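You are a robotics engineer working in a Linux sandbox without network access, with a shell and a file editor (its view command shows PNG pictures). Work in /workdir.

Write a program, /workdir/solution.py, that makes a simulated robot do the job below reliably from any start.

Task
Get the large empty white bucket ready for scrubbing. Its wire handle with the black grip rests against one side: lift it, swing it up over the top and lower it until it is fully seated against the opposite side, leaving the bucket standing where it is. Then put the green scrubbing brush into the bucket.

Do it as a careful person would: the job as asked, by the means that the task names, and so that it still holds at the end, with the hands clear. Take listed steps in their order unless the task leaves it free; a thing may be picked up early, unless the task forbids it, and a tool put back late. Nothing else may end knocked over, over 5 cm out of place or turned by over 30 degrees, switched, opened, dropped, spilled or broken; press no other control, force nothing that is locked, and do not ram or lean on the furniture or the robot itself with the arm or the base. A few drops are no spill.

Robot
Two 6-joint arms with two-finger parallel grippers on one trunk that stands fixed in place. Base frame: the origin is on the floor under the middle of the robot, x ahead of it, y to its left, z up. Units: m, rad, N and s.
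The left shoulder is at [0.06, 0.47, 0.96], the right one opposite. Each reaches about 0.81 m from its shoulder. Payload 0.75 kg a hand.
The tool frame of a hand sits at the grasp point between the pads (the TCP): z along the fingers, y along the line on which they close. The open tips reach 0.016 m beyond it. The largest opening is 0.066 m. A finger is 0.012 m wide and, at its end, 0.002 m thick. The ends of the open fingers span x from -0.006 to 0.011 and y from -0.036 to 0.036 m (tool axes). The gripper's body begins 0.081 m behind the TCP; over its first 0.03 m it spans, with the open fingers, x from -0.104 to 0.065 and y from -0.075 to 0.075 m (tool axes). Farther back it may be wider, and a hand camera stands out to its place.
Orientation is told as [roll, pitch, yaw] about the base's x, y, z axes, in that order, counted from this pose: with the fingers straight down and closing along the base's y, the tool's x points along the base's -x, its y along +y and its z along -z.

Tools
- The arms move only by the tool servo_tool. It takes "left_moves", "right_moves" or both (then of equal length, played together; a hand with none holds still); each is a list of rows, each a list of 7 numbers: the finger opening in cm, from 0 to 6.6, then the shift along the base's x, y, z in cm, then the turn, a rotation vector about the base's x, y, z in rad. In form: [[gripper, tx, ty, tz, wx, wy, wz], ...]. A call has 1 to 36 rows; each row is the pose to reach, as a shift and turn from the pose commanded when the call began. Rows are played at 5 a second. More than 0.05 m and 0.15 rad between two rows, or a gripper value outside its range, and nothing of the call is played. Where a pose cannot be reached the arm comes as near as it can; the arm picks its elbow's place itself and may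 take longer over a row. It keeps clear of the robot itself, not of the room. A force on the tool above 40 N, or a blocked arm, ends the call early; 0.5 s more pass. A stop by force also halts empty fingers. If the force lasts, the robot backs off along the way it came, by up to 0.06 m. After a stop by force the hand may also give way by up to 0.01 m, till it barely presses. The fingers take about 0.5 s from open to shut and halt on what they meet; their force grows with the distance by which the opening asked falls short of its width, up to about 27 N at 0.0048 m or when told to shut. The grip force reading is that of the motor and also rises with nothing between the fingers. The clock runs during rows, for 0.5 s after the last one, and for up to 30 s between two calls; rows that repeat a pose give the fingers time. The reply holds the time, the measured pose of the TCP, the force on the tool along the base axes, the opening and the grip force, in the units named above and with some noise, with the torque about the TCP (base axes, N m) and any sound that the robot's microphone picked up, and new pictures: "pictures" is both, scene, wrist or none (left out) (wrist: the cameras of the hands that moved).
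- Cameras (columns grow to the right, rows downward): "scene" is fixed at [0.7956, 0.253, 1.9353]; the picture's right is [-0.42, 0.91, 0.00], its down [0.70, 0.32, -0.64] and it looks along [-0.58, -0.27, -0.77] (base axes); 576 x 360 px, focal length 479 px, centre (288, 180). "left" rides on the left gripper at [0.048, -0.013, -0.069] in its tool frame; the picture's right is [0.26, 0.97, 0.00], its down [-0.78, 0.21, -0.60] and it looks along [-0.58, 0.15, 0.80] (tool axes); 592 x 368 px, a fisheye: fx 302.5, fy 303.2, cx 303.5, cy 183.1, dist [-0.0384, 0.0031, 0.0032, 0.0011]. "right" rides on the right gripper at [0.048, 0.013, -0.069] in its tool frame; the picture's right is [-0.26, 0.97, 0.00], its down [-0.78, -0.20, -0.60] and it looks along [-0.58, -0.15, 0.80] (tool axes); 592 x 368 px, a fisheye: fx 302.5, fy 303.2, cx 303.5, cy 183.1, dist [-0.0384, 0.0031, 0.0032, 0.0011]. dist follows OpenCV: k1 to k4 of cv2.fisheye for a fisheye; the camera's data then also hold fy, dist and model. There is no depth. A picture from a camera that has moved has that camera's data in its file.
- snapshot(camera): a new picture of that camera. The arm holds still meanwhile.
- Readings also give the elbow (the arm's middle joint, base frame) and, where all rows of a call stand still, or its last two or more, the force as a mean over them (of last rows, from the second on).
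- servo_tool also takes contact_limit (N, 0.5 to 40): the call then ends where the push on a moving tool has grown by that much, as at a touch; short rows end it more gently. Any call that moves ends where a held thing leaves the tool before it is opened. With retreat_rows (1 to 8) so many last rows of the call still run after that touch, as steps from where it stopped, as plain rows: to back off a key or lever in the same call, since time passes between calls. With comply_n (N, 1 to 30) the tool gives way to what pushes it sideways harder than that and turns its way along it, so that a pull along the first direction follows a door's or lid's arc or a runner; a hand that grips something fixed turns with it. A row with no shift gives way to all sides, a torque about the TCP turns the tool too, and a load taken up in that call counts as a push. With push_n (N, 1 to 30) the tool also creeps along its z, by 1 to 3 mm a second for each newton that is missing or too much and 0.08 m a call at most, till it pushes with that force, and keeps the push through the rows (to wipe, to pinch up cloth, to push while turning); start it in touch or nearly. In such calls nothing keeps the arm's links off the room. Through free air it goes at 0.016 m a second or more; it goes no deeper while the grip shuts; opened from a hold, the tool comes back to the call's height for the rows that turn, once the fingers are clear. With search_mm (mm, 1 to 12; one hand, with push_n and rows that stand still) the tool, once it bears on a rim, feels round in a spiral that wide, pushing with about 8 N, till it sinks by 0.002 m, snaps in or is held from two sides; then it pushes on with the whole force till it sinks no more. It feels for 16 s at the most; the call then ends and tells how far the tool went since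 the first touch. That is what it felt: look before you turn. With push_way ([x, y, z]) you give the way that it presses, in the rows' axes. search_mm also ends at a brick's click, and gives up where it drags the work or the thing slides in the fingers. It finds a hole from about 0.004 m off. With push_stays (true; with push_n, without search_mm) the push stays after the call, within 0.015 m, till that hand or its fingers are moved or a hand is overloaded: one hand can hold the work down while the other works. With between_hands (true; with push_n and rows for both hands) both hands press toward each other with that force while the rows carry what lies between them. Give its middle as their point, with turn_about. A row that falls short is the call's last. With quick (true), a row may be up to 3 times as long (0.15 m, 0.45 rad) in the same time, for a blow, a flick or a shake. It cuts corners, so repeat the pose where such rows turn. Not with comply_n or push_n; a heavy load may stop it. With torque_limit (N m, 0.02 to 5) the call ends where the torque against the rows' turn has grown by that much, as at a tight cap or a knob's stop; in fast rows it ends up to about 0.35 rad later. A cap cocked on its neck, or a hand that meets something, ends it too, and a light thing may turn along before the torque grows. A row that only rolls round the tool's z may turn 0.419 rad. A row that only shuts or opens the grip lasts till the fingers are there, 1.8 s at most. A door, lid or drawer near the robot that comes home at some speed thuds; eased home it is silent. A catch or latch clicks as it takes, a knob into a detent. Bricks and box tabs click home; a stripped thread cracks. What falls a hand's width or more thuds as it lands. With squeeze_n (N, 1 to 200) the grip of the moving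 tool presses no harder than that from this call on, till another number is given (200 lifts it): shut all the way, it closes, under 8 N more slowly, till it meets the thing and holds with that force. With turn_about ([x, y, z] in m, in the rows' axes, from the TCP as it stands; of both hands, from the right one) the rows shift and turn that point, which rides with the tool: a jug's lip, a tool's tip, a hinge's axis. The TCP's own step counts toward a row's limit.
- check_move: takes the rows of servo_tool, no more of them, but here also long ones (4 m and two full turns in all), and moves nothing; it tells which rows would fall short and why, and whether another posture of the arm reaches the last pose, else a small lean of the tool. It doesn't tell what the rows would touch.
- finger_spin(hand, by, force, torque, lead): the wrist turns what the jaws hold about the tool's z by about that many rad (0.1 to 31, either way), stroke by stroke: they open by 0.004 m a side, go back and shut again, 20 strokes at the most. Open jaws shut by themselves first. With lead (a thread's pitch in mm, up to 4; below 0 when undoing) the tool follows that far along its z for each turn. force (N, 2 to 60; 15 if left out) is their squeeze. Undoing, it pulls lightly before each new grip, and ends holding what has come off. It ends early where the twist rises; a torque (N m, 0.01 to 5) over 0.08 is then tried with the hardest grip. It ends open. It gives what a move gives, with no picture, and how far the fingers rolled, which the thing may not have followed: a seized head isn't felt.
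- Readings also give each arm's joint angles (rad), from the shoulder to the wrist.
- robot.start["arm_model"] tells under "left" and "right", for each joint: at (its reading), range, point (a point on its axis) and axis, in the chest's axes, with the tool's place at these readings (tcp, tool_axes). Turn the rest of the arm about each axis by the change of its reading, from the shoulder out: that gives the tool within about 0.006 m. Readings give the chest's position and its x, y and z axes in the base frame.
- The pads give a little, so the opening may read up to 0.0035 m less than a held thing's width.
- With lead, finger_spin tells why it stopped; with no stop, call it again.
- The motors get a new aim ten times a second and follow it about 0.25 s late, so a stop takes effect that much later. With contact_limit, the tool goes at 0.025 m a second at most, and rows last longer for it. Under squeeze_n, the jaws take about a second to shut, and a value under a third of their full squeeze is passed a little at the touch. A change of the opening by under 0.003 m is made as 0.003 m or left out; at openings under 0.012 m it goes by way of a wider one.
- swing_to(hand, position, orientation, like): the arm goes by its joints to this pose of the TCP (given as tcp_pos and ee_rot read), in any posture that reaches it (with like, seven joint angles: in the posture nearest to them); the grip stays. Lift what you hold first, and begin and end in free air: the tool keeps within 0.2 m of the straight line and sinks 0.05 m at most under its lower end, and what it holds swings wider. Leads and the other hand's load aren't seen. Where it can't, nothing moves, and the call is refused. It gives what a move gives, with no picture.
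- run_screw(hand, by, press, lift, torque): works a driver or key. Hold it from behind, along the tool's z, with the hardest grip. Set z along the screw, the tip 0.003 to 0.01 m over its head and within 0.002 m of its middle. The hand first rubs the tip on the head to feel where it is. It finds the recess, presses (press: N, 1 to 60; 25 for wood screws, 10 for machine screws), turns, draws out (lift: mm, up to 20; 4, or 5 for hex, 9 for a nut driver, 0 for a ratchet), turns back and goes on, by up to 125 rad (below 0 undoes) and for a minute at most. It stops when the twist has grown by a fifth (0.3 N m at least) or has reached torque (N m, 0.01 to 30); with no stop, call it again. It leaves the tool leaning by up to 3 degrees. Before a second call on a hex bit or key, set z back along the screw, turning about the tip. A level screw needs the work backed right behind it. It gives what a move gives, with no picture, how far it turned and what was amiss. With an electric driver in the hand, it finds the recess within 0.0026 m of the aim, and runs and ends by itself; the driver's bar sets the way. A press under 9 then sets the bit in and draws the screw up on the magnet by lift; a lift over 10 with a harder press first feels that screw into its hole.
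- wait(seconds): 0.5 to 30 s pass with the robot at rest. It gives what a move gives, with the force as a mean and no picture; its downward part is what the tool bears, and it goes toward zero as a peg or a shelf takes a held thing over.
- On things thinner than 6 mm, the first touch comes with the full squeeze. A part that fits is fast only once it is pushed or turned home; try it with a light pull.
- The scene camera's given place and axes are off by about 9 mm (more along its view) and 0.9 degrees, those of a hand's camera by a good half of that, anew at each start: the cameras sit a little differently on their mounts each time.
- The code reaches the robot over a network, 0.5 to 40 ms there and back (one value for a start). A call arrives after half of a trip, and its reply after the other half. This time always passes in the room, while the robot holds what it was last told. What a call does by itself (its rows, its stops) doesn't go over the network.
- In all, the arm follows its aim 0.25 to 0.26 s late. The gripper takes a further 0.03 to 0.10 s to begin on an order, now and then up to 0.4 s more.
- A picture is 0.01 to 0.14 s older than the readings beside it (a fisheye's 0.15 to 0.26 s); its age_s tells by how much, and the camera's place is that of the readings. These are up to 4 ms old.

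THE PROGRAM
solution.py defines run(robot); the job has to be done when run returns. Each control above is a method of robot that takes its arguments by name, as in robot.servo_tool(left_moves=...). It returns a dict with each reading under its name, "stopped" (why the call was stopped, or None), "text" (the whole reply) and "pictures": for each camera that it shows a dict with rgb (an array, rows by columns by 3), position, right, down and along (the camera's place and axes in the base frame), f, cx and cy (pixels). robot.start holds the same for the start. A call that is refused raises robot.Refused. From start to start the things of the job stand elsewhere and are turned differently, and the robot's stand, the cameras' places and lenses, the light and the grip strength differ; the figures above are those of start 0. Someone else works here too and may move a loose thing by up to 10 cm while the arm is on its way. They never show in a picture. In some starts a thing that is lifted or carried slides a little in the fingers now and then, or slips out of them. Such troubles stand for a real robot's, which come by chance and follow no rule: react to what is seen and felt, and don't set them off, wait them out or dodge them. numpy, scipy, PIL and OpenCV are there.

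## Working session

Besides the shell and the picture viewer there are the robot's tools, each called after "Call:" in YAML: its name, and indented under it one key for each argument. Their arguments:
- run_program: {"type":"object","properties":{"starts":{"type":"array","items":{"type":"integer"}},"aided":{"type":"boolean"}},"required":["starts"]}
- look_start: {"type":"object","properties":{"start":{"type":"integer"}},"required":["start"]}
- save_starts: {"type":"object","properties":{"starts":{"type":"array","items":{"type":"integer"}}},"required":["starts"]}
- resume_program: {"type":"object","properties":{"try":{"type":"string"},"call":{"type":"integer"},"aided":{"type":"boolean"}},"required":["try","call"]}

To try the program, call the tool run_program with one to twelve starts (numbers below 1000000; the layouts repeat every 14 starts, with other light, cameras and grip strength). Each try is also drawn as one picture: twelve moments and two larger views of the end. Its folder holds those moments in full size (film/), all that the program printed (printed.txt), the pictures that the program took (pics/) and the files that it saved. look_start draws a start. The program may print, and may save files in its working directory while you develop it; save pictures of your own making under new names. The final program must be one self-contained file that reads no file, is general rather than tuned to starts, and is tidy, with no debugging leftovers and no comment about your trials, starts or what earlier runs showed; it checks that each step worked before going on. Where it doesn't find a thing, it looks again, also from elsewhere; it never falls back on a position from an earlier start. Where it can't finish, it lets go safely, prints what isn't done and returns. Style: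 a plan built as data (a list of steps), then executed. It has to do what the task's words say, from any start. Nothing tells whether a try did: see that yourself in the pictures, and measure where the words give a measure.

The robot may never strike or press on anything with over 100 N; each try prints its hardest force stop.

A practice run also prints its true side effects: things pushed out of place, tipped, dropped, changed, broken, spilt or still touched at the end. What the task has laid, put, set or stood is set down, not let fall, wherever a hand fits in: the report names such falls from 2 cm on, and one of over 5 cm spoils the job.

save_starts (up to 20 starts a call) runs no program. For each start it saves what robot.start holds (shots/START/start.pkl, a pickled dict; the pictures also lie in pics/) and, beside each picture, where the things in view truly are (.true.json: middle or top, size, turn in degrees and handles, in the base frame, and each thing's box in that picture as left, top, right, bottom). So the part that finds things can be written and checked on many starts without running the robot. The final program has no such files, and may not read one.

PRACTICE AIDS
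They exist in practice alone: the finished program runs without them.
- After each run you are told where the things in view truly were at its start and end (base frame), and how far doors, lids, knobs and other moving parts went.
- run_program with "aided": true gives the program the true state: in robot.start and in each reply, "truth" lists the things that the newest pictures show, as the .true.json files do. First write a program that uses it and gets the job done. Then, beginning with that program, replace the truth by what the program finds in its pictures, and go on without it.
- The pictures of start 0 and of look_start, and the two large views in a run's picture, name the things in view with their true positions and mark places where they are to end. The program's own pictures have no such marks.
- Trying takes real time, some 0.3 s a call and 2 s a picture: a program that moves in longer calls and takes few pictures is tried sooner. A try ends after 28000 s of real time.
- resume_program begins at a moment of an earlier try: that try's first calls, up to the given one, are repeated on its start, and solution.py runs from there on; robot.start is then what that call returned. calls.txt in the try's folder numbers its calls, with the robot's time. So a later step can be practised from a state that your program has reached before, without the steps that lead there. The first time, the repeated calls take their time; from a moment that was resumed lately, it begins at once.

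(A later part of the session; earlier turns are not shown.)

View /workdir/runs/044_start5015/film.png

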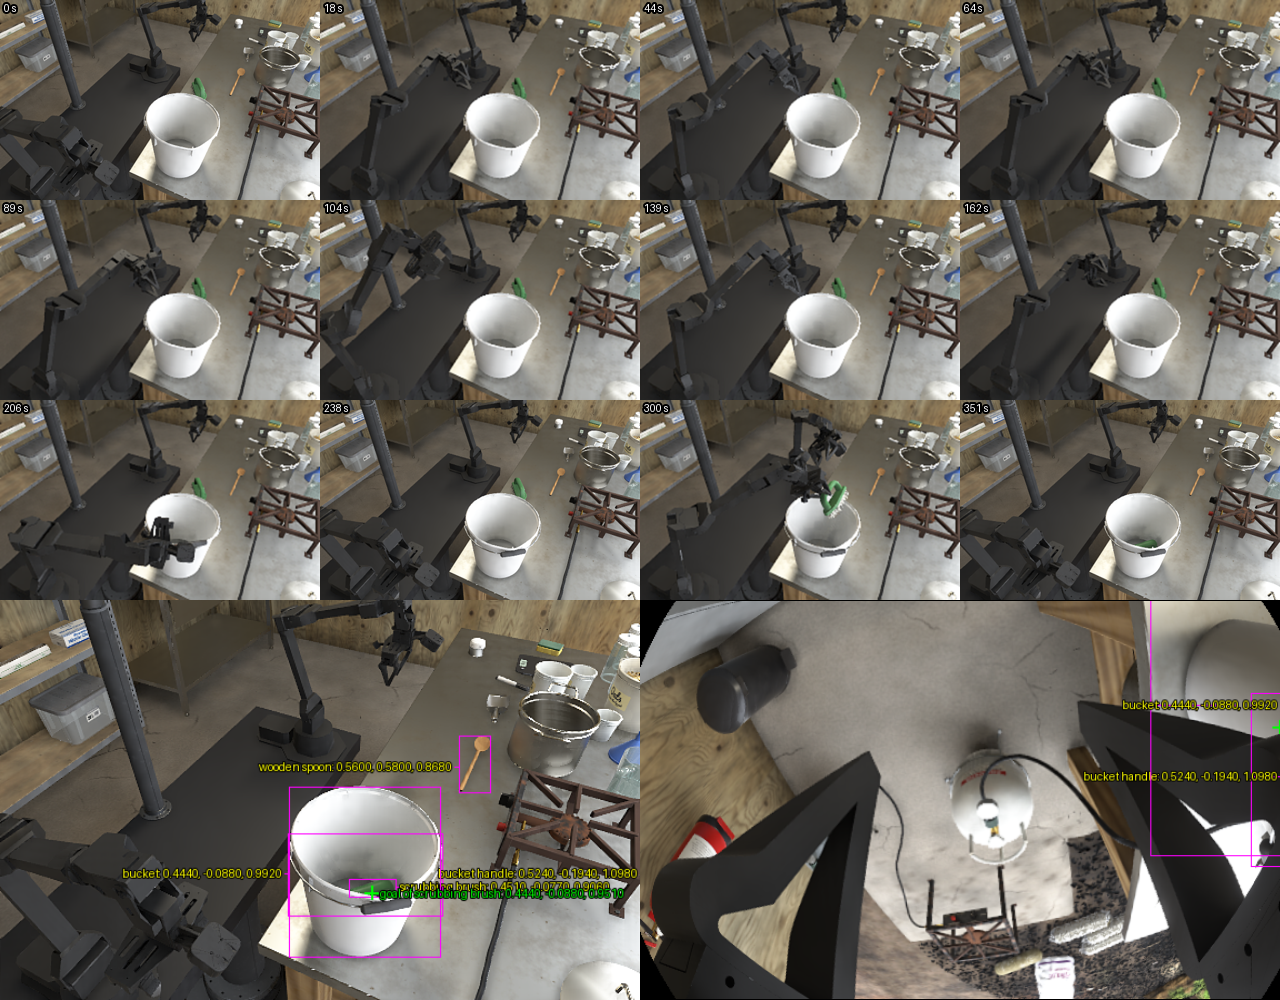

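```bash
cd /workdir && sed -n 520,1100p solution.py
```

```text
                lambda x: finger_outline(gap), project, np.zeros(6), information, (36, 16, 6, 3))
    return shifted(mount, fit.x), fit.quality


def blind_spots(lens, shape, mount=None, gap=None):
    """1 at the picture's border and, for a hand's camera, where the fingers are in the way."""
    blind = np.zeros(shape, np.uint8)
    if mount is not None:
        back = np.linspace(0, 0.075, 10)[:, None]
        for side in (-1, 1):
            front, rear, front_way, rear_way = finger_edges(side, gap)
            edge = np.vstack([front + back[::-1] * front_way, rear + back * rear_way])
            edge = lens.pixels((edge - mount[0]) @ mount[1])
            far = shape[1] / 2 + side * 600
            corners = np.vstack([edge, [[edge[-1, 0], 600], [far, 600], [far, edge[0, 1]]]])
            cv2.fillPoly(blind, [corners.round().astype(np.int32)], 1)
        blind[norm(np.indices(shape)[::-1].transpose(1, 2, 0) - lens.centre) > 300] = 1
        blind = cv2.dilate(blind, np.ones((9, 9), np.uint8))
    blind[:2] = blind[-2:] = blind[:, :2] = blind[:, -2:] = 1
    return blind.astype(np.float32)


# ----------------------------------------------------------------------------
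# The bucket, in its own frame: origin under its middle, x toward the side
# where the grip rests at first (the spout is opposite), y along the hinge
# ----------------------------------------------------------------------------
HINGE_HEIGHT, WIRE_RADIUS, WIRE_THICKNESS = 0.245, 0.1466, 0.0018
GRIP_RADIUS, GRIP_HALF_LENGTH, GRIP_THICKNESS, GRIP_END = 0.146, 0.042, 0.0103, 0.0086
BEAD_RADIUS, BEAD_HEIGHT, BEAD_SIZE = 0.1375, 0.2618, np.array([0.0027, 0.0027, 0.0035])
LIP_RADIUS, LIP_HEIGHT = 0.139, 0.2534
SPOUT_DEPTH, SPOUT_WIDTH = 0.0102, 0.4425
RESTING, SEATED = -0.052, np.pi + 0.052


def handle_axes(angle):
    """Directions from the hinge to the grip, and in which the grip moves as the handle's angle grows."""
    c, s = np.cos(angle), np.sin(angle)
    return np.stack([c, 0 * c, s], -1), np.stack([-s, 0 * c, c], -1)


def in_sight(points, eye, inset):
    """Whether the line from each point to the eye misses the bucket's body, taken as a solid."""
    way = eye - points
    steps = np.minimum(np.geomspace(0.004, 0.32, 28), norm(way)[:, None])
    p = points[:, None] + unit(way)[:, None] * steps[..., None]
    z = p[..., 2]
    radius = np.where(z > LIP_HEIGHT, RIM_RADIUS, FOOT_RADIUS + WALL_SLOPE * z)
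    return ~((norm(p[..., :2]) < radius - inset) & (z > 0) & (z < BUCKET_HEIGHT - inset)).any(1)


def wall_sides(eye):
    """Outward directions (..., 2, 3) at which the wall turns away from an eye, and whether it does at all."""
    spread = np.arccos(np.clip((FOOT_RADIUS + WALL_SLOPE * eye[..., 2]) / norm(eye[..., :2]), -1, 1))
    azimuth = np.arctan2(eye[..., 1], eye[..., 0])[..., None] + spread[..., None] * [-1, 1]
    return turn(2, azimuth)[..., 0], spread > 0.2


def body_outline(eye):
    """Parts of the body's outline as seen from an eye: points, steps to the next point, and weights."""
    def spout(a):
        return SPOUT_DEPTH * np.clip(1 - abs(wrap(a - np.pi)) / SPOUT_WIDTH, 0, 1) ** 1.22

    azimuth, pitch = np.linspace(-np.pi, np.pi, 120, endpoint=False, retstep=True)
    out = turn(2, azimuth)[..., 0]
    around = np.cross(Z, out) * pitch * BEAD_RADIUS
    along = around + out * (spout(azimuth + pitch / 2) - spout(azimuth - pitch / 2))[:, None]
    bead = out * (BEAD_RADIUS + spout(azimuth))[:, None] + BEAD_HEIGHT * Z
    skin = BEAD_SIZE * unit(BEAD_SIZE * np.cross(along, eye - bead))
    lip = out * (LIP_RADIUS + spout(azimuth))[:, None] + LIP_HEIGHT * Z
    foot = out[::2] * FOOT_RADIUS + 0.002 * Z
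    near = out @ eye > RIM_RADIUS
    steep = eye[2] - BEAD_HEIGHT > 2 * (out @ eye - RIM_RADIUS)
    parts = [(bead - skin, along, 1.0 * near),
             (bead + skin, along, np.where(near, 0.7 * steep, in_sight(bead + skin, eye, 0.003))),
             (lip, along, 0.7 * (near & ~steep)),
             (foot, 1.5 * around[::2], 0.7 * in_sight(foot, eye, 0.001))]
    sides, seen = wall_sides(eye)
    for side in sides:
        way = side * WALL_SLOPE + Z
        parts.append((side * FOOT_RADIUS + np.arange(0.015, 0.225, 0.01)[:, None] * way, 0.01 * way, 1.0 * seen))
    return parts


def handle_outline(eye):
    """Parts of the outline of the handle at angle 0, about its hinge."""
    middle = X * GRIP_RADIUS
    across = unit(np.cross(eye - middle, Y))
    toward = np.cross(Y, across)
    along, arc = np.linspace(-0.9, 0.9, 14)[:, None], np.linspace(-1.2, 1.2, 8)[:, None]
    parts = []
    for side in (-1, 1):
        thickness = GRIP_THICKNESS + (GRIP_END - GRIP_THICKNESS) * along ** 2
        parts.append((middle + along * GRIP_HALF_LENGTH * Y + side * thickness * across, 0.006 * Y, 1.5))
        end = middle + side * GRIP_HALF_LENGTH * Y
        bulge = -toward * np.sign((eye - end) @ Y * side) * np.sign((eye - end) @ toward)
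        parts.append((end + GRIP_END * (np.sin(arc) * across + np.cos(arc) * bulge),
                      0.003 * (np.cos(arc) * across - np.sin(arc) * bulge), 2.0))
        wire = turn(2, side * np.linspace(0.36, 1.4, 24))[..., 0] * WIRE_RADIUS
        way = np.cross(Z, unit(wire)) * 0.0066
        parts += [(wire + k * WIRE_THICKNESS * unit(np.cross(way, eye - wire)), way, 0.6) for k in (-1, 1)]
    return parts


def bucket_outline(eye, angle, handle_weight=1.0):
    """Outline for align; a fourth coordinate of 1 marks points that are given about the handle's hinge."""
    raised = turn(1, -angle)
    parts = [(p, t, w, 0) for p, t, w in body_outline(eye)]
    parts += [(p, t, w * handle_weight * in_sight(p @ raised.T + HINGE_HEIGHT * Z, eye, 0), 1)
              for p, t, w in handle_outline((eye - HINGE_HEIGHT * Z) @ raised)]
    points = np.vstack([np.c_[p, np.full(len(p), mark)] for p, _, _, mark in parts])
    steps = np.vstack([np.c_[t + 0 * p, np.zeros(len(p))] for p, t, _, _ in parts])
    return points, steps, np.zeros(len(points)), np.concatenate([w + 0 * p[:, 0] for p, _, w, _ in parts])


def posed(points, angle):
    """Points of bucket_outline in the bucket's frame."""
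    return np.where(points[:, 3:] > 0, points[:, :3] @ turn(1, angle) + HINGE_HEIGHT * Z, points[:, :3])


def bucket_candidates(view, errors, count=6):
    """Places on the bench, best first, at which a bucket's rim and sides would lie on the picture's edges."""
    grid = np.stack(np.meshgrid(np.arange(0.22, 0.72, 0.006), np.arange(-0.4, 0.4, 0.006), TABLE), -1).reshape(-1, 3)
    out = turn(2, np.linspace(0, 2 * np.pi, 40, endpoint=False))[..., 0]
    sides = np.repeat(wall_sides(view.pose(errors)[0] - grid)[0], 7, axis=1)
    ways = sides * WALL_SLOPE + Z
    points = grid[:, None] + np.hstack([out * RIM_RADIUS + BEAD_HEIGHT * Z + 0 * grid[:, None],
                                        sides * FOOT_RADIUS + ways * np.tile(np.linspace(0.03, 0.2, 7), 2)[:, None]])
    pixels = view.pixels(errors, points)
    along = unit(view.pixels(errors, points + 1e-3 * np.hstack([np.cross(Z, out) + 0 * grid[:, None], ways])) - pixels)
    blur = max(1.5, 0.005 * view.lens.focal[0] / norm(view.pose(errors)[0] - [0.45, 0, 1.1]))
    smooth = cv2.GaussianBlur(view.tones.mean(2), (0, 0), blur)
    slope = sample(np.dstack(np.gradient(smooth)[::-1]) * (1 - view.blind[..., None]) * blur, pixels)
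    across = abs(slope[..., 0] * along[..., 1] - slope[..., 1] * along[..., 0])
    score = (across / (norm(slope) + 1e-9)) ** 6 * across / (across + 0.03)
    score = score.sum(1)
    found = []
    for _ in range(count):
        found.append(grid[score.argmax(), :2])
        score[norm(grid[:, :2] - found[-1]) < 0.025] = 0
    return found


# ----------------------------------------------------------------------------
# What is known: one Gaussian over the errors of the joints and the scene
# camera, the bucket's place and turn, and the handle's angle
# ----------------------------------------------------------------------------
ERRORS = {'left': np.arange(0, 6), 'right': np.arange(6, 12), 'scene': np.arange(12, 18)}
PLACE, HEADING, HANDLE = np.arange(18, 20), 20, 21
JOINT_ERROR = np.array([0.016, 0.02, 0.02, 0.04, 0.045, 0.04])
BENCH_MIDDLE = (0.45, 0.0)  # where the hands look for the bucket if the scene's picture doesn't show it


class View:
    """A picture, and its camera's pose as a function of that camera's errors."""

    def __init__(self, picture, arm=None, mount=None):
        self.rgb, self.lens = picture['rgb'], Lens(picture)
        self.name = arm.hand if arm else 'scene'
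        self.q, self.mount = arm and arm.read_q, mount
        self.given = np.array(picture['position']), frame(picture['along'], picture['down'])
        self.tones = even_tones(self.rgb)
        self.green, self.is_green = greenness(self.rgb)
        self.blind = blind_spots(self.lens, self.rgb.shape[:2], mount, arm and arm.opening)

    def pose(self, errors):
        if self.name == 'scene':
            return shifted(self.given, errors)
        tcp, axes = forward(self.name, self.q + errors)[:2]
        return tcp + axes @ self.mount[0], axes @ self.mount[1]

    def pixels(self, errors, points):
        position, axes = self.pose(errors)
        return self.lens.pixels((points - position) @ axes)


class Belief:
    def __init__(self):
        self.mean = np.zeros(22)
        self.mean[PLACE], self.mean[HANDLE] = BENCH_MIDDLE, RESTING
        self.cov = np.diag(np.r_[JOINT_ERROR, JOINT_ERROR, [0.007] * 3, [0.01] * 3, 0.03, 0.03, 0.2, 0.005] ** 2)
        self.last_q = {}
        self.quality, self.support = 0.0, -np.inf

    @property
    def centre(self):
        return self.mean[PLACE]

    def to_world(self, points, axes=np.eye(3)):
        """Carries points and axes from the bucket's frame to the base frame."""
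        heading = turn(2, self.mean[HEADING])
        return points @ heading.T + np.r_[self.centre, TABLE], heading @ axes

    def loosen(self, index, sigma):
        self.cov[index, index] += np.square(sigma)

    def supposing(self, index, mean, sigma):
        """A copy in which some values are set anew."""
        new = copy.deepcopy(self)
        new.mean[index] = mean
        new.cov[index] = new.cov[:, index] = 0
        new.loosen(index, sigma)
        return new

    def note(self, view):
        """Lets the joints' errors drift with the way that the arm has come since its last picture."""
        if view.name != 'scene':
            way = norm(view.q - self.last_q.get(view.name, view.q))
            self.last_q[view.name] = view.q
            self.loosen(ERRORS[view.name], JOINT_ERROR * min(0.05 + 0.25 * way, 0.55))

    def seeing(self, view, reaches=(24, 12, 6, 3), handle_weight=1.0, start=None):
        """A copy that has taken in the bucket's outline in a picture."""
        index = np.r_[ERRORS[view.name], PLACE, HEADING, HANDLE]

        def outline(x):
            eye = (view.pose(x[:6])[0] - [x[6], x[7], TABLE]) @ turn(2, x[8])
            return bucket_outline(eye, x[9], handle_weight)

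        def project(x, points):
            return view.pixels(x[:6], posed(points, x[9]) @ turn(2, x[8]).T + [x[6], x[7], TABLE])

        before = self.cov[np.ix_(index, index)]
        prior = np.linalg.inv(before)
        fit = align(view.tones, view.blind, outline, project, self.mean[index], prior, reaches,
                    (start or self).mean[index])
        gain = self.cov[:, index] @ prior
        new = copy.deepcopy(self)
        new.mean += gain @ (fit.x - self.mean[index])
        new.cov += gain @ (np.linalg.inv(prior + (fit.information - prior) / 6) - before) @ gain.T
        new.quality, new.support = fit.quality, fit.support
        return new


def best(beliefs):
    return max(beliefs, key=lambda belief: belief.support)


def locate_bucket(belief, view):
    """Searches a picture for the bucket's body anywhere on the bench."""
    return best(belief.supposing(PLACE, place, 0.02).seeing(view, (12, 6, 3), handle_weight=0)
                for place in bucket_candidates(view, belief.mean[ERRORS[view.name]]))


def orient_bucket(belief, view, centred):
    """Tries the handle all round a body that has been found; gives the best belief and its lead over the rest."""
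    tries = [centred.supposing(HEADING, heading, 0.15).seeing(view, (10, 4))
             for heading in np.arange(0, 2 * np.pi, 0.2)]
    heading = best(tries).mean[HEADING]
    rival = best(t for t in tries if abs(wrap(t.mean[HEADING] - heading)) > 0.25)
    fresh = belief.supposing(PLACE, centred.centre, 0.02).supposing(HEADING, heading, 0.05)
    return fresh.seeing(view, (6, 3), start=best(tries)), best(tries).support - rival.support


def recover_handle(body, view):
    """Tries the handle at all the angles at which it can stay, on a bucket whose turn is about known."""
    tries = []
    for (angle, loose), swerve in itertools.product(((RESTING, 0.01), (SEATED, 0.01), (1.4, 0.12), (1.75, 0.12)),
                                                    np.arange(-2, 3) * 0.2):
        guess = body.supposing(HEADING, body.mean[HEADING] + swerve, 0.15).supposing(HANDLE, angle, loose)
        tries.append(guess.seeing(view, (10, 4)))
        tries[-1].support -= 20 * np.sin(angle)  # a raised wire is easily mistaken for the rim
    found = best(tries)
    rival = best(t for t in tries if abs(t.mean[HANDLE] - found.mean[HANDLE]) > 0.8)
    return found, found.support - rival.support


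# ----------------------------------------------------------------------------
# Swinging the handle: the wire lies on one finger while the hand rolls with it
# ----------------------------------------------------------------------------
PASSING_RIM, WELL_IN, NARROW = 0.1435, 0.135, 0.016
OVER_RIM, CLEAR_OF_RIM = 0.031, 0.048
AFAR, BESIDE, UNDER = (-0.06, 0.055), (0.008, 0.016), (0.008, 0.0)  # fingertip below the wire, and out from it
WAY_OUT = (UNDER, (0.008, 0.025), (-0.02, 0.04))


@dataclass
class Swing:
    """Which hand takes which half of the wire, at what place (rad from the grip), and the fingers' slant toward
    the hinge at first and at last."""
    hand: str
    side: int
    flip: int
    place: float
    first_slant: float
    last_slant: float

    def angle_at(self, height, far):
        """Handle angle at which the wire is so high above the hinge where the finger bears it."""
        angle = np.arcsin(height / (WIRE_RADIUS * np.cos(self.place)))
        return np.pi - angle if far else angle

    def pose(self, angle, below=0.0, out=0.0, deeper=0.0):
        """TCP, tool axes (bucket's frame) and finger opening that bear the handle at these angles.

        Only the very fingertip fits between rim and wire. Over the top the fingers close round the wire, and on the
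        way down they dip, so that the wire slides to their tip without dragging the bucket along.
        """
        angle = np.asarray(angle, float)
        slant = self.first_slant + (self.last_slant - self.first_slant) * np.interp(angle, [0.5, 2.3], [0, 1])
        outward, onward = handle_axes(angle)
< truncated lines 301-310 >
...ay(below)[..., None])
        tip = HINGE_HEIGHT * Z + radius[..., None] * toward(self.place) - under * onward
        dip = np.interp(angle, [2.0, 2.6], [0, 0.36])[..., None] * np.cross(onward, toward(self.place))
        dipped = Rotation.from_rotvec(dip.reshape(-1, 3)).as_matrix().reshape(dip.shape + (3,))
        axes = dipped @ frame(-toward(self.place + slant), -self.side * onward)
        finger = FINGERTIP + behind * self.side * gap[..., None] / 2 * Y
        return tip - apply(axes, finger), axes, gap


def choose_swing(belief, hands):
    """The way to swing the handle that keeps best inside an arm's limits and nearest to square on the wire."""
    slants = (-0.45, -0.3, -0.15, 0, 0.15, 0.3, 0.45, 0.6, 0.8, 1.0)
    shapes = np.array(list(itertools.product((0.5, 0.6, 0.7, 0.8, 0.9, 1.05), slants, slants)))
    awkward = 2 / np.cos(shapes[:, 0]) + (0.5 * abs(shapes[:, 1:]) + 0.5 * shapes[:, 1:] ** 2).sum(1)
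    angles = np.pad(np.linspace(belief.mean[HANDLE], SEATED, 18), (2, len(WAY_OUT)), 'edge')
    below, out = np.vstack([AFAR, BESIDE, np.zeros((18, 2)), WAY_OUT]).T
    options = []
    for hand, side, flip in itertools.product(hands, (-1, 1), (-1, 1)):
        tcp, axes, _ = Swing(hand, side, flip, *shapes.T[..., None]).pose(angles, below, out)
        q, room = inverse(hand, *belief.to_world(tcp, axes), flip)
        fits = (room.min(1) > 0.03) & (abs(np.diff(q, axis=1)).max((1, 2)) < 0.7)
        q, room = q[fits], room[fits].min(1)
        slack = UPPER_ARM + FOREARM - norm(forward(hand, q)[3] - SHOULDER[hand]).max(1)
        centres, radii = arm_spheres(hand, q, hand_spheres(hand, OPEN)[:12])
        clear = (np.minimum(room_distance(centres), bucket_distance(centres, belief.centre)) - radii).min((1, 2))
        score = (4 * np.minimum(room, 0.25) + 40 * np.minimum(clear, 0.025) + 50 * np.minimum(slack, 0.03)
                 - awkward[fits] + 0.1 * flip)
        options += [(score[i], Swing(hand, side, flip, *shapes[fits][i])) for i in np.flatnonzero(clear > 0.008)]
    if not options:
        raise Trouble('neither arm can follow the handle all the way')
    return max(options, key=lambda option: option[0])[1]


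# ----------------------------------------------------------------------------
# The brush, in its own frame: origin in the middle of its bar, x toward its
# nose, z away from its bristles. A pose is a pair of a position and axes.
# ----------------------------------------------------------------------------
BAR_HEIGHT, BAR_WIDTH, BAR_THICKNESS = 0.0745, 0.027, 0.0194
BRUSH_MIDDLE = np.array([0.0086, 0.0, -0.033])
BRUSH_PLAN = np.array([(x, side * half_width, 0) for side in (-1, 1) for x, half_width in (
    (-0.0819, 0.0151), (-0.0786, 0.0211), (-0.0721, 0.0239), (0.0405, 0.0315), (0.0568, 0.0266), (0.0812, 0.0059))])
BRUSH_BACK = np.vstack([BRUSH_PLAN * scale + [BRUSH_MIDDLE[0], 0, z] for scale, z in (
    ((0.954, 0.873, 0), -0.0523), (1, -0.049), (1, -0.0419), ((0.954, 0.873, 0), -0.0386))])
BRISTLES = BRUSH_PLAN * [0.92, 0.85, 0] + [BRUSH_MIDDLE[0], 0, -BAR_HEIGHT]
RESTING_WAYS = ((0.0, BAR_HEIGHT, 0.06), (1.75, 0.02, 0.25), (-1.75, 0.02, 0.25))  # roll, bar's height, roll's spread


def arch_pieces():
    """The arched handle as convex sets of points: for each end a post and a bend, and the bar between them."""
    around = np.linspace(0, 2 * np.pi, 12, endpoint=False)[:, None]
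    section = np.sin(around) * Y * BAR_WIDTH / 2 + np.cos(around) * Z * BAR_THICKNESS / 2
    pieces, bar = [], []
    for end, foot in ((-1, -0.0549), (1, 0.068)):
        bend = [(section + 0.0195 * Z) @ turn(1, end * angle).T + [end * 0.0395, 0, -0.0195]
                for angle in np.radians([0, 30, 60, 90])]
        pieces += [np.vstack(bend), np.vstack([bend[-1], section @ turn(1, np.pi / 2).T + [foot, 0, -0.0419]])]
        bar += bend[:2]
    return pieces + [np.vstack(bar)]


GREEN_PIECES = [BRUSH_BACK] + arch_pieces()
BRUSH_CORNERS = np.vstack([BRISTLES, BRUSH_BACK[24:36],
                           list(itertools.product((-0.06, 0.06), (-0.012, 0.012), [0.004]))])
BRUSH_SPHERES = np.array([[x, 0, -0.05, 0.034] for x in (-0.047, -0.012, 0.023, 0.058)]
                         + [[x, 0, -0.006, 0.018] for x in (-0.05, -0.017, 0.017, 0.05)])


def chained(outer, inner):
    return outer[0] + apply(outer[1], inner[0]), outer[1] @ inner[1]


def inverted(pose):
    back = np.swapaxes(pose[1], -1, -2)
    return -apply(back, pose[0]), back


def brush_spheres(pose):
    return np.c_[pose[0] + BRUSH_SPHERES[:, :3] @ pose[1].T, BRUSH_SPHERES[:, 3]]


def greenness(rgb):
    """How much green stands out, raised where a green thing lies in the shade; and where a thing is plainly green."""
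    red, green, blue = np.moveaxis(cv2.GaussianBlur(rgb.astype(np.float32), (0, 0), 0.7), -1, 0)
    excess, is_green = (green - (red + blue) / 2) / 70, green - np.maximum(red, blue) > 0.08 * (green + 15)
    share, total = (cv2.GaussianBlur(np.float32(part * is_green), (0, 0), 8) for part in (1, excess / 0.45))
    return (excess * np.clip((share + 0.05) / (total + 0.05), 1, 4))[..., None], is_green


def brush_outline(eye):
    """Outline of the green parts for align: each piece's silhouette, less what lies within another's."""
    facing = frame(BRUSH_MIDDLE - eye, np.array([0.3, 0.9, 0.1]))

    def flat(p):
        p = (p - eye) @ facing
        return p[:, :2] / np.maximum(p[:, 2:], 1e-3)

    hulls = [p[cv2.convexHull(flat(p).astype(np.float32), returnPoints=False)[:, 0]] for p in GREEN_PIECES]
    points, steps = [], []
    for hull in hulls:
        sides = np.roll(hull, -1, 0) - hull
        count = (norm(sides) / 0.004).astype(int) + 1
        steps.append(np.repeat(sides / count[:, None], count, 0))
        points.append(hull[0] + np.cumsum(steps[-1], 0) - steps[-1] / 2)
    owner = np.repeat(np.arange(len(hulls)), [len(p) for p in points])
    points, free = np.vstack(points), np.ones(len(owner), bool)
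    for index, corners in enumerate(map(flat, hulls)):
        side, to = unit(np.roll(corners, -1, 0) - corners), flat(points)[:, None] - corners
        free &= (side[:, 0] * to[..., 1] - side[:, 1] * to[..., 0] < -0.001).any(1) | (owner == index)
    return points, np.vstack(steps), -np.ones(len(points)), 1.0 * free


@dataclass
class Sighting:
    pose: tuple
    quality: float
    support: float


def fit_brush(view, camera, pose, spread, reaches):
    """Lays the brush on a picture's green, from a pose that is known to a spread (6: shifts, turns in its own axes)."""
    def outline(x):
        position, axes = chained(pose, (x[:3], from_rotvec(x[3:])))
        return brush_outline((camera[0] - position) @ axes)

    def project(x, points):
        position, axes = chained(pose, (x[:3], from_rotvec(x[3:])))
        return view.lens.pixels((points @ axes.T + position - camera[0]) @ camera[1])

    fit = align(view.green, view.blind, outline, project, np.zeros(6),
                np.diag(np.array(spread, float) ** -2), reaches)
    return Sighting(chained(pose, (fit.x[:3], from_rotvec(fit.x[3:]))), fit.quality, fit.support)


def green_places(view, camera):
    """Places on the bench, likeliest first, at which a picture shows a green patch of about the brush's size."""
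    _, _, boxes, middles = cv2.connectedComponentsWithStats((view.is_green & (view.blind < 0.5)).astype(np.uint8))
    rays = view.lens.rays(middles[1:]) @ camera[1].T
    distances = (TABLE + 0.04 - camera[0][2]) / np.minimum(rays[:, 2], -0.05)
    places, areas = camera[0] + distances[:, None] * rays, boxes[1:, 4] * (distances / view.lens.focal[0]) ** 2
    likely = (areas > 0.001) & (areas < 0.025) & (abs(places[:, :2] - [0.4, 0]) < [0.4, 0.8]).all(1)
    return list(places[likely][np.argsort(abs(areas[likely] - 0.009))][:3])


def locate_brush(view, camera):
    """Searches a picture for the brush on the bench, standing or on its side; None if it isn't there."""
    found = []
    for place, (roll, height, loose), yaw in itertools.product(
            green_places(view, camera), RESTING_WAYS, np.arange(12) * np.pi / 6):
        axes = turn(2, yaw) @ turn(0, roll)
        position = np.r_[(place - axes @ BRUSH_MIDDLE)[:2], TABLE + height]
        reach = int(0.025 * view.lens.focal[0] / norm(place - camera[0])) + 2
        spread = np.r_[[0.015] * 3, loose, 0.06 + 0.2 * abs(axes[2, 1:])]
        found.append(fit_brush(view, camera, (position, axes), spread, (reach, 10, 5, 3)))
    found = [sighting for sighting in found if sighting.quality > 0.45]
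    return best(found) if found else None


def locate_held_brush(view, held):
    """The brush's pose in the hand whose picture this is; it may have slid or swung round between the pads."""
    found = []
    for swung in (0, -0.3, 0.3, -0.6, 0.6, -0.9, 0.9):
        pose = chained((0 * X, turn(1, swung)), held)
        found.append(fit_brush(view, view.mount, pose, [0.005] * 3 + [0.12] * 3, (50, 25, 12, 6, 3)))
        found[-1].support -= 10 * abs(swung)
    return best(found)


# ----------------------------------------------------------------------------
# Getting the brush to the bucket's floor. A grasp is the tool's pose in the
# brush's frame; the hand that picks it up may have to pass it to the other.
# ----------------------------------------------------------------------------
BUCKET_FLOOR = TABLE - 0.002  # a little under the true floor, so that the brush surely bears on it
AJAR, STAND_OFF = 0.046, 0.10
OFFSETS, TILTS = np.arange(-0.11, 0.081, 0.007), np.arange(-0.3, 1.3, 0.045)


@dataclass
class Grasp:
    hand: str
    pose: tuple
    gap: float
    cost: float = 0.0

    def tool(self, brush, back=0.0):
        """The tool's pose so far back on its way in, on which it nods to keep the brush before its camera."""
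        nod, eye = turn(1, 3.2 * np.asarray(back)), nominal_mount(self.hand)[0]
        return chained(chained(brush, self.pose), (eye - nod @ eye - np.multiply.outer(back, Z), nod))

    def spheres(self, back=0.0):
        hand, (tcp, axes) = hand_spheres(self.hand, self.gap), self.tool((np.zeros(3), np.eye(3)), back)
        return hand[:, :3] @ axes.T + tcp, hand[:, 3]


def all_grasps(hand, rolls):
    """Grasps near either end of the bar, from above or from a side, with the fingers leaning toward its middle."""
    for roll, end, tilt, facing in itertools.product(rolls, (-1, 1), np.radians([0, 15, 30, 45, 58]), (-1, 1)):
        axes = turn(0, roll) @ frame([-end * np.sin(tilt), 0, -np.cos(tilt)], facing * Y)
        position = end * 0.028 * X - axes @ [0.003, 0, 0.005 if roll else -0.003]
        yield Grasp(hand, (position, axes), 0.036 if roll else 0.056, 0.3 * tilt)


def shortfall(value, least, ample):
    """A cost that is 0 from an ample value on, 1 at the least value that will do, and infinite below that."""
    return np.where(value < least, np.inf, (np.maximum(ample - value, 0) / (ample - least)) ** 2)


def reach_cost(grasp, brush, centre, margin):
    """Cost of coming up to the brush (at any number of poses) for this grasp."""
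    back = np.array([0, STAND_OFF / 2, STAND_OFF]).reshape((3,) + (1,) * (brush[0].ndim - 1))
    q, room = inverse(grasp.hand, *grasp.tool(brush, back), 1)
    cost = np.array(shortfall(room.min(0), 0.1, 0.45) + shortfall(-abs(np.diff(q, axis=0)).max((0, -1)), -0.8, -0.35))
    usable = np.isfinite(cost)
    centres, radii = arm_spheres(grasp.hand, q[:, usable], hand_spheres(grasp.hand, grasp.gap)[:12])
    clear = (np.minimum(room_distance(centres), bucket_distance(centres, centre)) - radii).min((0, -1))
    cost[usable] += shortfall(clear, margin, margin + 0.04)
    return cost


def poses_in_bucket(hand, held, centre, facing, heights, offsets=OFFSETS[:, None], tilts=TILTS):
    """Tool poses in the plane through shoulder and bucket, with the held brush's lowest point at these heights."""
    away = unit(np.r_[centre - SHOULDER[hand][:2], 0])
    sideways = facing * np.cross(Z, away)
    axes = frame(np.sin(tilts)[:, None] * away - np.cos(tilts)[:, None] * Z, sideways)
    corners = (held[0] + BRUSH_CORNERS @ held[1].T) @ np.swapaxes(axes, 1, 2)
    tcp = (np.r_[centre, BUCKET_FLOOR] + offsets[..., None] * away - (corners[0] @ sideways).mean() * 0.7 * sideways
           + (heights - corners[..., 2].min(1))[..., None] * Z)
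    return tcp, np.broadcast_to(axes, tcp.shape + (3,)), tcp[..., None, :] + corners


def cost_in_bucket(hand, centre, tcp, axes, corners):
    q, room = inverse(hand, tcp, axes, 1)
    cost = shortfall(room, 0.03, 0.2) + shortfall(bucket_distance(corners, centre, hollow=True).min(-1), 0.003, 0.016)
    usable = np.isfinite(cost)
    centres, radii = arm_spheres(hand, q[usable], hand_spheres(hand, AJAR))
    cost[usable] += 1.5 * shortfall((bucket_distance(centres, centre, hollow=True) - radii).min(-1), 0.006, 0.025)
    return cost


def release_costs(hand, held, centre, facing, heights):
    """Cost of letting go at each height, offset and tilt, mostly by how far the brush's middle would sink."""
    tcp, axes, corners = poses_in_bucket(hand, held, centre, facing, heights[:, None, None])
    sinks = (tcp + axes @ (held[0] + held[1] @ BRUSH_MIDDLE))[..., 2] - BUCKET_FLOOR - 0.04
    cost = cost_in_bucket(hand, centre, tcp, axes, corners)
    return cost + 6 * shortfall(-sinks, -0.045, 0.0) + 50 * heights[:, None, None], cost


def plan_descent(hand, held, centre):
    """Cost and tool poses of the best way from above the rim to where the brush is let go."""
    heights, ways = np.arange(0, BUCKET_HEIGHT + 0.045, 0.008), []
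    for facing in (-1, 1):
        if not np.isfinite(release_costs(hand, held, centre, facing, heights[:5])[0]).any():
            continue
        ending, passing = release_costs(hand, held, centre, facing, heights)
        total = 0.1 * passing
        for level in range(len(heights) - 2, -1, -1):
            total[level] += minimum_filter(total[level + 1], 3, mode='nearest')
        cells = [np.unravel_index((total + ending).argmin(), total.shape)]
        cost, grid = (total + ending).min(), np.indices(total.shape[1:])
        for level in range(cells[0][0] + 1, len(heights)):
            apart = abs(grid - np.reshape(cells[-1][1:], (2, 1, 1)))
            choice = np.where(apart.max(0) > 1, np.inf, total[level] + 1e-3 * apart.sum(0))
            cells.append((level, *np.unravel_index(choice.argmin(), choice.shape)))
        level, offset, tilt = np.array(cells[::-1]).T
        offset, tilt = (np.r_[uniform_filter1d(v, 3)[:-1], v[-1]] for v in (OFFSETS[offset], TILTS[tilt]))
        ways.append((cost, poses_in_bucket(hand, held, centre, facing, heights[level], offset, tilt)[:2]))
    return min(ways, key=lambda way: way[0], default=(np.inf, None))


def hands_apart(giver, taker):
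    """Least distance between two hands at the brush, as either comes or goes."""
    pairs = [(giver.spheres(a), taker.spheres(b)) for a, b in ((0, 0), (0.03, 0), (0.07, 0), (0, 0.03), (0, 0.07))]
    return min((sphere_distance(first[0], *second) - first[1]).min() for first, second in pairs)
```

```bash
cd /workdir && cat src/j_job.py | sed -n 1,330p
```

```text
# ----------------------------------------------------------------------------
# The job
# ----------------------------------------------------------------------------
class Job:
    def __init__(self, robot):
        self.robot = robot
        self.arms = {hand: Arm(robot, hand) for hand in OTHER}
        self.mounts = {hand: find_mount(hand, robot.start['pictures'][hand], arm.opening)
                       for hand, arm in self.arms.items()}
        self.belief, self.oriented = Belief(), False
        self.swing, self.deeper = None, 0.0
        self.brush, self.in_bucket = None, False
        self.holder, self.held, self.takers = None, None, None
        self.way_in = {}

    # What is so ----------------------------------------------------------------

    def handle_is_down(self):
        return self.belief.mean[HANDLE] > SEATED - 0.08

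    def brush_is_in(self):
        return self.in_bucket

    def brush_is_taken(self):
        return self.in_bucket or self.holder is not None

    # Seeing --------------------------------------------------------------------

    def settle(self, seconds=0.5):
        reading = self.robot.wait(seconds=seconds)
        for arm in self.arms.values():
            arm.reading = reading

    def picture(self, name):
        self.settle()
        picture = self.robot.snapshot(camera=name)['pictures'][name]
        if name == 'scene':
            return View(picture)
        arm = self.arms[name]
        if arm.opening > OPEN - 0.002 and self.mounts[name][1] < 0.9:
            self.mounts[name] = max(self.mounts[name], find_mount(name, picture, arm.opening), key=lambda m: m[1])
        view = View(picture, arm, self.mounts[name][0])
        self.belief.note(view)
        return view

    def camera(self, view):
        return view.pose(self.belief.mean[ERRORS[view.name]])

    def believe(self, belief):
        self.belief = belief
        for hand, arm in self.arms.items():
            arm.error = belief.mean[ERRORS[hand]]

    def look_at_bucket(self, hand, angles=(), reaches=(30, 14, 6, 3), least=0.43):
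        """Corrects the belief from a hand's picture, with the handle near one of these angles."""
        view = self.picture(hand)
        view.blind = np.maximum(view.blind, cv2.dilate(view.is_green.astype(np.float32), np.ones((9, 9))))
        self.belief.loosen(np.r_[PLACE, HEADING], [0.001, 0.001, 0.005])
        guesses = [self.belief.supposing(HANDLE, angle, 0.01 if angle in (RESTING, SEATED) else 0.08)
                   for angle in angles] or [copy.deepcopy(self.belief)]
        fits = [guess.seeing(view, reaches) for guess in guesses]
        for guess in guesses:
            guess.loosen(np.r_[PLACE, HEADING], [0.006, 0.006, 0.04])
            fits.append(guess.seeing(view, (50, 24, 10, 5, 3)))
            fits[-1].support -= 12  # it takes clear evidence to believe that the bucket was shoved
        for fit in fits:
            fit.support += 12 * np.sin(fit.mean[HANDLE])  # a raised wire is close to the lens, and blurred
        found = best(fits)
        if found.quality < least:
            raise Trouble('the bucket is not where it was')
        self.believe(found)

    def look_at_wire(self, *angles):
        """The same from the hand at the wire, which sees but a small part of the bucket."""
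        self.look_at_bucket(self.swing.hand, angles, least=0.36)

    def look_at_brush(self, hand, shift, turning, least=0.33):
        """Corrects the brush's pose, known to about this shift and turn, from a hand's picture; gives the change."""
        view, reach = self.picture(hand), int(np.clip(3000 * shift, 14, 70))
        camera, (position, axes) = self.camera(view), self.brush
        asides = [0 * X] + ([X, -X, Y, -Y] if shift > 0.01 else [])
        seen = best(fit_brush(view, camera, (position + shift * camera[1] @ aside, axes), [shift] * 3 + [turning] * 3,
                              (reach, reach // 2, 12, 6, 3)) for aside in asides)
        if seen.quality < least:
            raise Trouble('the brush is not where it was')
        self.brush = seen.pose
        return norm(seen.pose[0] - position)

    def hold(self, hand, held):
        """Notes which hand has the brush, and the brush's pose in it."""
        self.holder, self.held = hand, held
        for arm in self.arms.values():
            arm.load = brush_spheres(held) if arm.hand == hand else np.zeros((0, 4))

    def check_hold(self):
        """Makes sure that the brush is in the hand, and sees how it sits there."""
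        view = self.picture(self.holder)
        if not self.arms[self.holder].has_brush:
            raise Trouble('the brush slipped out of the hand')
        seen = locate_held_brush(view, self.held)
        if seen.quality > 0.33:
            self.hold(self.holder, seen.pose)

    # Moving --------------------------------------------------------------------

    def clearance(self, hand):
        """A function that tells how far an arm, at given joint angles, keeps from everything."""
        others = [np.column_stack(self.arms[OTHER[hand]].spheres())]
        if self.brush and not self.holder:
            others.append(brush_spheres(self.brush))
        if np.sin(self.belief.mean[HANDLE]) > 0.2:
            wire = np.c_[turn(2, np.linspace(-1.5, 1.5, 21))[..., 0] * WIRE_RADIUS, np.ones(21)]
            others.append(np.c_[self.belief.to_world(posed(wire, self.belief.mean[HANDLE]))[0], np.full(21, 0.012)])
        others = np.vstack(others)

        def distance(q):
            centres, radii = self.arms[hand].spheres(q)
            return (np.minimum.reduce([room_distance(centres), bucket_distance(centres, self.belief.centre),
                                       sphere_distance(centres, others[:, :3], others[:, 3])]) - radii).min(-1)
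        return distance

    def travel(self, hand, tcp, axes, flip=1):
        q, room = inverse(hand, tcp, axes, flip)
        if room < 0:
            raise Trouble(f'a pose is beyond the {hand} arm')
        self.arms[hand].travel(q, self.clearance(hand))

    def park(self, hand):
        arm = self.arms[hand]
        if abs(arm.q - arm.home).max() > 0.2:
            arm.travel(arm.home, self.clearance(hand))

    def aim_camera(self, hand, target, azimuth, distance, height):
        """Brings a hand's camera to about this side of a target, and points it there; False if it can't."""
        spread = np.array(list(itertools.product([0, -0.25, 0.25, -0.5, 0.5], [0, -0.06, 0.06, 0.12], [0, -0.06])))
        eyes = (target + turn(2, azimuth + spread[:, 0])[..., 0] * (distance + spread[:, 1:2])
                + (height + spread[:, 2:]) * Z)
        position, axes = self.mounts[hand][0]
        cameras = frame(target - eyes, X + Y)[:, None] @ turn(2, np.arange(0, 2 * np.pi, 0.13)) @ turn(0, -0.15)
        tools = cameras @ axes.T
        q, room = inverse(hand, eyes[:, None] - tools @ position, tools, 1)
        cost = 0.3 * norm(q - self.arms[hand].q) + (abs(spread) @ [1.0, 4, 4])[:, None]
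        usable = (room > 0.15) & (self.clearance(hand)(q) > 0.06)
        if usable.any():
            self.arms[hand].travel(q[usable][cost[usable].argmin()], self.clearance(hand))
        return usable.any()

    def overlook_bucket(self, hand, azimuth, distance=0.26):
        return self.aim_camera(hand, np.r_[self.belief.centre, TABLE + HINGE_HEIGHT], azimuth, distance, 0.3)

    def wire_pose(self, angle, below=0.0, out=0.0):
        return self.belief.to_world(*self.swing.pose(angle, below, out, self.deeper)[:2])

    def sweep(self, start, end, step=0.007, out=0.0):
        angles = np.linspace(start, end, int(abs(end - start) / 0.03) + 2)[1:]
        self.arms[self.swing.hand].trace(*self.wire_pose(angles, out=out), step, self.swing.pose(angles)[2])

    def take_brush(self, grasp):
        """Comes up to the brush, looking at it on the way, and shuts the fingers on its bar."""
        arm = self.arms[grasp.hand]
        self.travel(grasp.hand, *grasp.tool(self.brush, STAND_OFF))
        if self.look_at_brush(grasp.hand, 0.025, 0.12) > 0.015:
            self.travel(grasp.hand, *grasp.tool(self.brush, STAND_OFF))
            self.look_at_brush(grasp.hand, 0.01, 0.1)
        self.way_in[grasp.hand] = grasp.tool(self.brush, np.linspace(STAND_OFF, 0, 11))
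        arm.move(*grasp.tool(self.brush, 0.05))
        self.look_at_brush(grasp.hand, 0.006, 0.05)
        arm.grip(grasp.gap)
        arm.move(*grasp.tool(self.brush), within=0.002)
        self.look_at_brush(grasp.hand, 0.003, 0.03, least=0.2)
        arm.move(*grasp.tool(self.brush), within=0.002)
        arm.grip(0)
        if not arm.has_brush:
            raise Trouble('the fingers missed the brush')
        del self.way_in[grasp.hand]
        self.hold(grasp.hand, inverted(grasp.pose))

    def let_go(self, grasp):
        """Opens the fingers and draws the hand back the way it would come for this grasp."""
        arm = self.arms[grasp.hand]
        arm.grip(grasp.gap)
        arm.trace(*grasp.tool(chained(arm.pose, inverted(grasp.pose)), np.linspace(0, STAND_OFF, 11)[1:]))
        arm.grip(OPEN)

    def descent(self):
        cost, poses = plan_descent(self.holder, self.held, self.belief.centre)
        if not np.isfinite(cost):
            raise Trouble('as it is held, the brush cannot be set down in the bucket')
        return poses

    def retrace(self, arm):
        """Takes a hand out of a tight place by the way on which it went in."""
        tcp, axes = self.way_in.pop(arm.hand)
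        nearest = norm(tcp - arm.pose[0]).argmin()
        arm.trace(tcp[nearest::-1], axes[nearest::-1])

    def lay_brush_aside(self):
        """Sets the held brush down on a free part of the bench."""
        grasp, arm = Grasp(self.holder, inverted(self.held), AJAR), self.arms[self.holder]
        self.park(OTHER[self.holder])
        position, axes = plan_laying_aside(grasp, self.belief.centre)
        self.travel(grasp.hand, *grasp.tool((position + 0.04 * Z, axes)))
        arm.move(*grasp.tool((position - 0.005 * Z, axes)), step=0.004)
        self.hold(None, None)
        self.brush = position, axes
        self.let_go(grasp)

    def back_off(self):
        """After a trouble: notes whether the brush is still held, and takes the hands out of tight places."""
        self.settle(1.0)
        if self.holder and not self.arms[self.holder].has_brush:
            self.hold(None, None)
            self.brush = None
        for hand, arm in self.arms.items():
            if hand != self.holder and arm.gap < NARROW / 2:
                arm.grip(AJAR)
            if hand in self.way_in:
                self.retrace(arm)
            elif hand != self.holder and self.clearance(hand)(arm.q) < 0.03:
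                tcp, axes = arm.pose
                arm.move(tcp - 0.06 * axes[:, 2], axes)
            if hand != self.holder and arm.gap < OPEN:
                arm.grip(OPEN)

    # Steps with the handle -----------------------------------------------------

    def get_ready(self):
        for arm in self.arms.values():
            arm.anchor()
            if arm.adrift:
                raise Trouble(f'the {arm.hand} arm does not answer')

    def find_bucket(self):
        """Finds the bucket's body in the scene's picture, then its turn and its handle from a hand."""
        known = self.belief if self.oriented else self.belief.supposing(HEADING, np.pi, 0.5)
        seen = locate_bucket(known, self.picture('scene'))
        if seen.quality > 0.45:
            self.believe(seen)
        near = min(OTHER, key=lambda hand: norm(SHOULDER[hand][:2] - self.belief.centre) + (hand == self.holder))
        for hand, swerve in ((near, 0.3), (OTHER[near], 0.5), (near, 1.4), (OTHER[near], 1.4)):
            self.park(OTHER[hand])
            if not self.overlook_bucket(hand, np.pi - swerve * np.sign(SHOULDER[hand][1])):
                continue
            view = self.picture(hand)
            body = locate_bucket(self.belief, view)
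            seen, lead = recover_handle(body, view) if self.oriented else orient_bucket(self.belief, view, body)
            if seen.quality > 0.45:
                self.believe(seen)
                if lead > (7 if self.oriented else 12):
                    self.oriented = True
                    return
        raise Trouble('the bucket and its handle were not found')

    def reach_for_wire(self):
        swing = choose_swing(self.belief, OTHER)
        hand, angle = swing.hand, self.belief.mean[HANDLE]
        self.park(OTHER[hand])
        if self.overlook_bucket(hand, self.belief.mean[HEADING] + swing.side * swing.place):
            self.look_at_bucket(hand, reaches=(40, 20, 8, 3))
        self.swing = choose_swing(self.belief, [hand])
        self.travel(hand, *self.wire_pose(angle, *AFAR), self.swing.flip)
        self.look_at_bucket(hand)

    def lift_handle(self):
        """Goes through the lift just outside the wire, to see how the arm errs there, and then with the wire."""
        arm, start = self.arms[self.swing.hand], self.belief.mean[HANDLE]
        raised, outside_wire = max(start + 0.03, self.swing.angle_at(CLEAR_OF_RIM, far=False)), BESIDE[1]
        arm.move(*self.wire_pose(start, *BESIDE))
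        self.sweep(start, raised, out=outside_wire)
        self.look_at_bucket(arm.hand, least=0.4)
        for self.deeper in (0.0, 0.001, 0.0025):
            arm.move(*self.wire_pose(raised, out=outside_wire))
            self.sweep(raised, start, out=outside_wire)
            arm.move(*self.wire_pose(start, *BESIDE))
            arm.move(*self.wire_pose(start, *UNDER), step=0.004, within=0.001)
            arm.move(*self.wire_pose(start), within=0.001)
            self.sweep(start, raised, step=0.004)
            self.look_at_wire(RESTING, raised)
            if self.belief.mean[HANDLE] > raised / 2:
                return
        raise Trouble('the handle did not come up')

    def swing_over(self):
        start = max(self.belief.mean[HANDLE], self.swing.angle_at(CLEAR_OF_RIM, far=False))
        last = self.swing.angle_at(CLEAR_OF_RIM, far=True)
        stops = [start] + [angle for angle in (1.0, 1.9, 2.35, last) if angle > start]
        for start, end in zip(stops, stops[1:]):
            self.sweep(start, end)
            self.look_at_wire(RESTING, end - 0.2, end, end + 0.2, SEATED)
            if self.belief.mean[HANDLE] < 0.2:
                raise Trouble('the handle slipped back')

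    def lower_handle(self):
        """Lowers the fingertip past the rim, a little farther out each time that it lands on it, and on down."""
        arm = self.arms[self.swing.hand]
        clear, over, past = (self.swing.angle_at(height, far=True) for height in (CLEAR_OF_RIM, OVER_RIM, 0.015))
        self.deeper = 0.001
        self.sweep(clear, over, step=0.004)
        for self.deeper in (-0.0003, -0.002, -0.0035, -0.005):
            self.look_at_wire(over, SEATED)
            arm.move(*self.wire_pose(over), within=0.001)
            self.sweep(over, past, step=0.003)
            self.look_at_wire(past, SEATED)
            if arm.pose[0][2] < self.wire_pose(past)[0][2] + 0.005:
                break
            self.sweep(past, over, step=0.004)
        self.sweep(past, SEATED, step=0.004)
        for place in WAY_OUT:
            arm.move(*self.wire_pose(SEATED, *place))
        self.look_at_wire(SEATED - 0.3, SEATED - 0.05)
        if not self.handle_is_down():
            raise Trouble('the handle is not seated')

    def check_handle(self):
        """Sees from each hand in turn that the handle stays down, which also tells how each arm's readings err."""
        for hand in sorted(OTHER, key=lambda hand: norm(self.arms[hand].pose[0][:2] - self.belief.centre)):
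            toward = SHOULDER[hand][:2] - self.belief.centre
            self.park(OTHER[hand])
            if self.overlook_bucket(hand, np.arctan2(toward[1], toward[0])):
                self.look_at_bucket(hand, (RESTING, SEATED), reaches=(60, 30, 12, 6, 3))
                if not self.handle_is_down():
                    raise Trouble('the handle is not on the far side')

    # Steps with the brush ------------------------------------------------------

    def find_brush(self):
        """Looks from a hand where the scene's picture shows green, then along the bench and in the bucket."""
        self.clear_hands()
```

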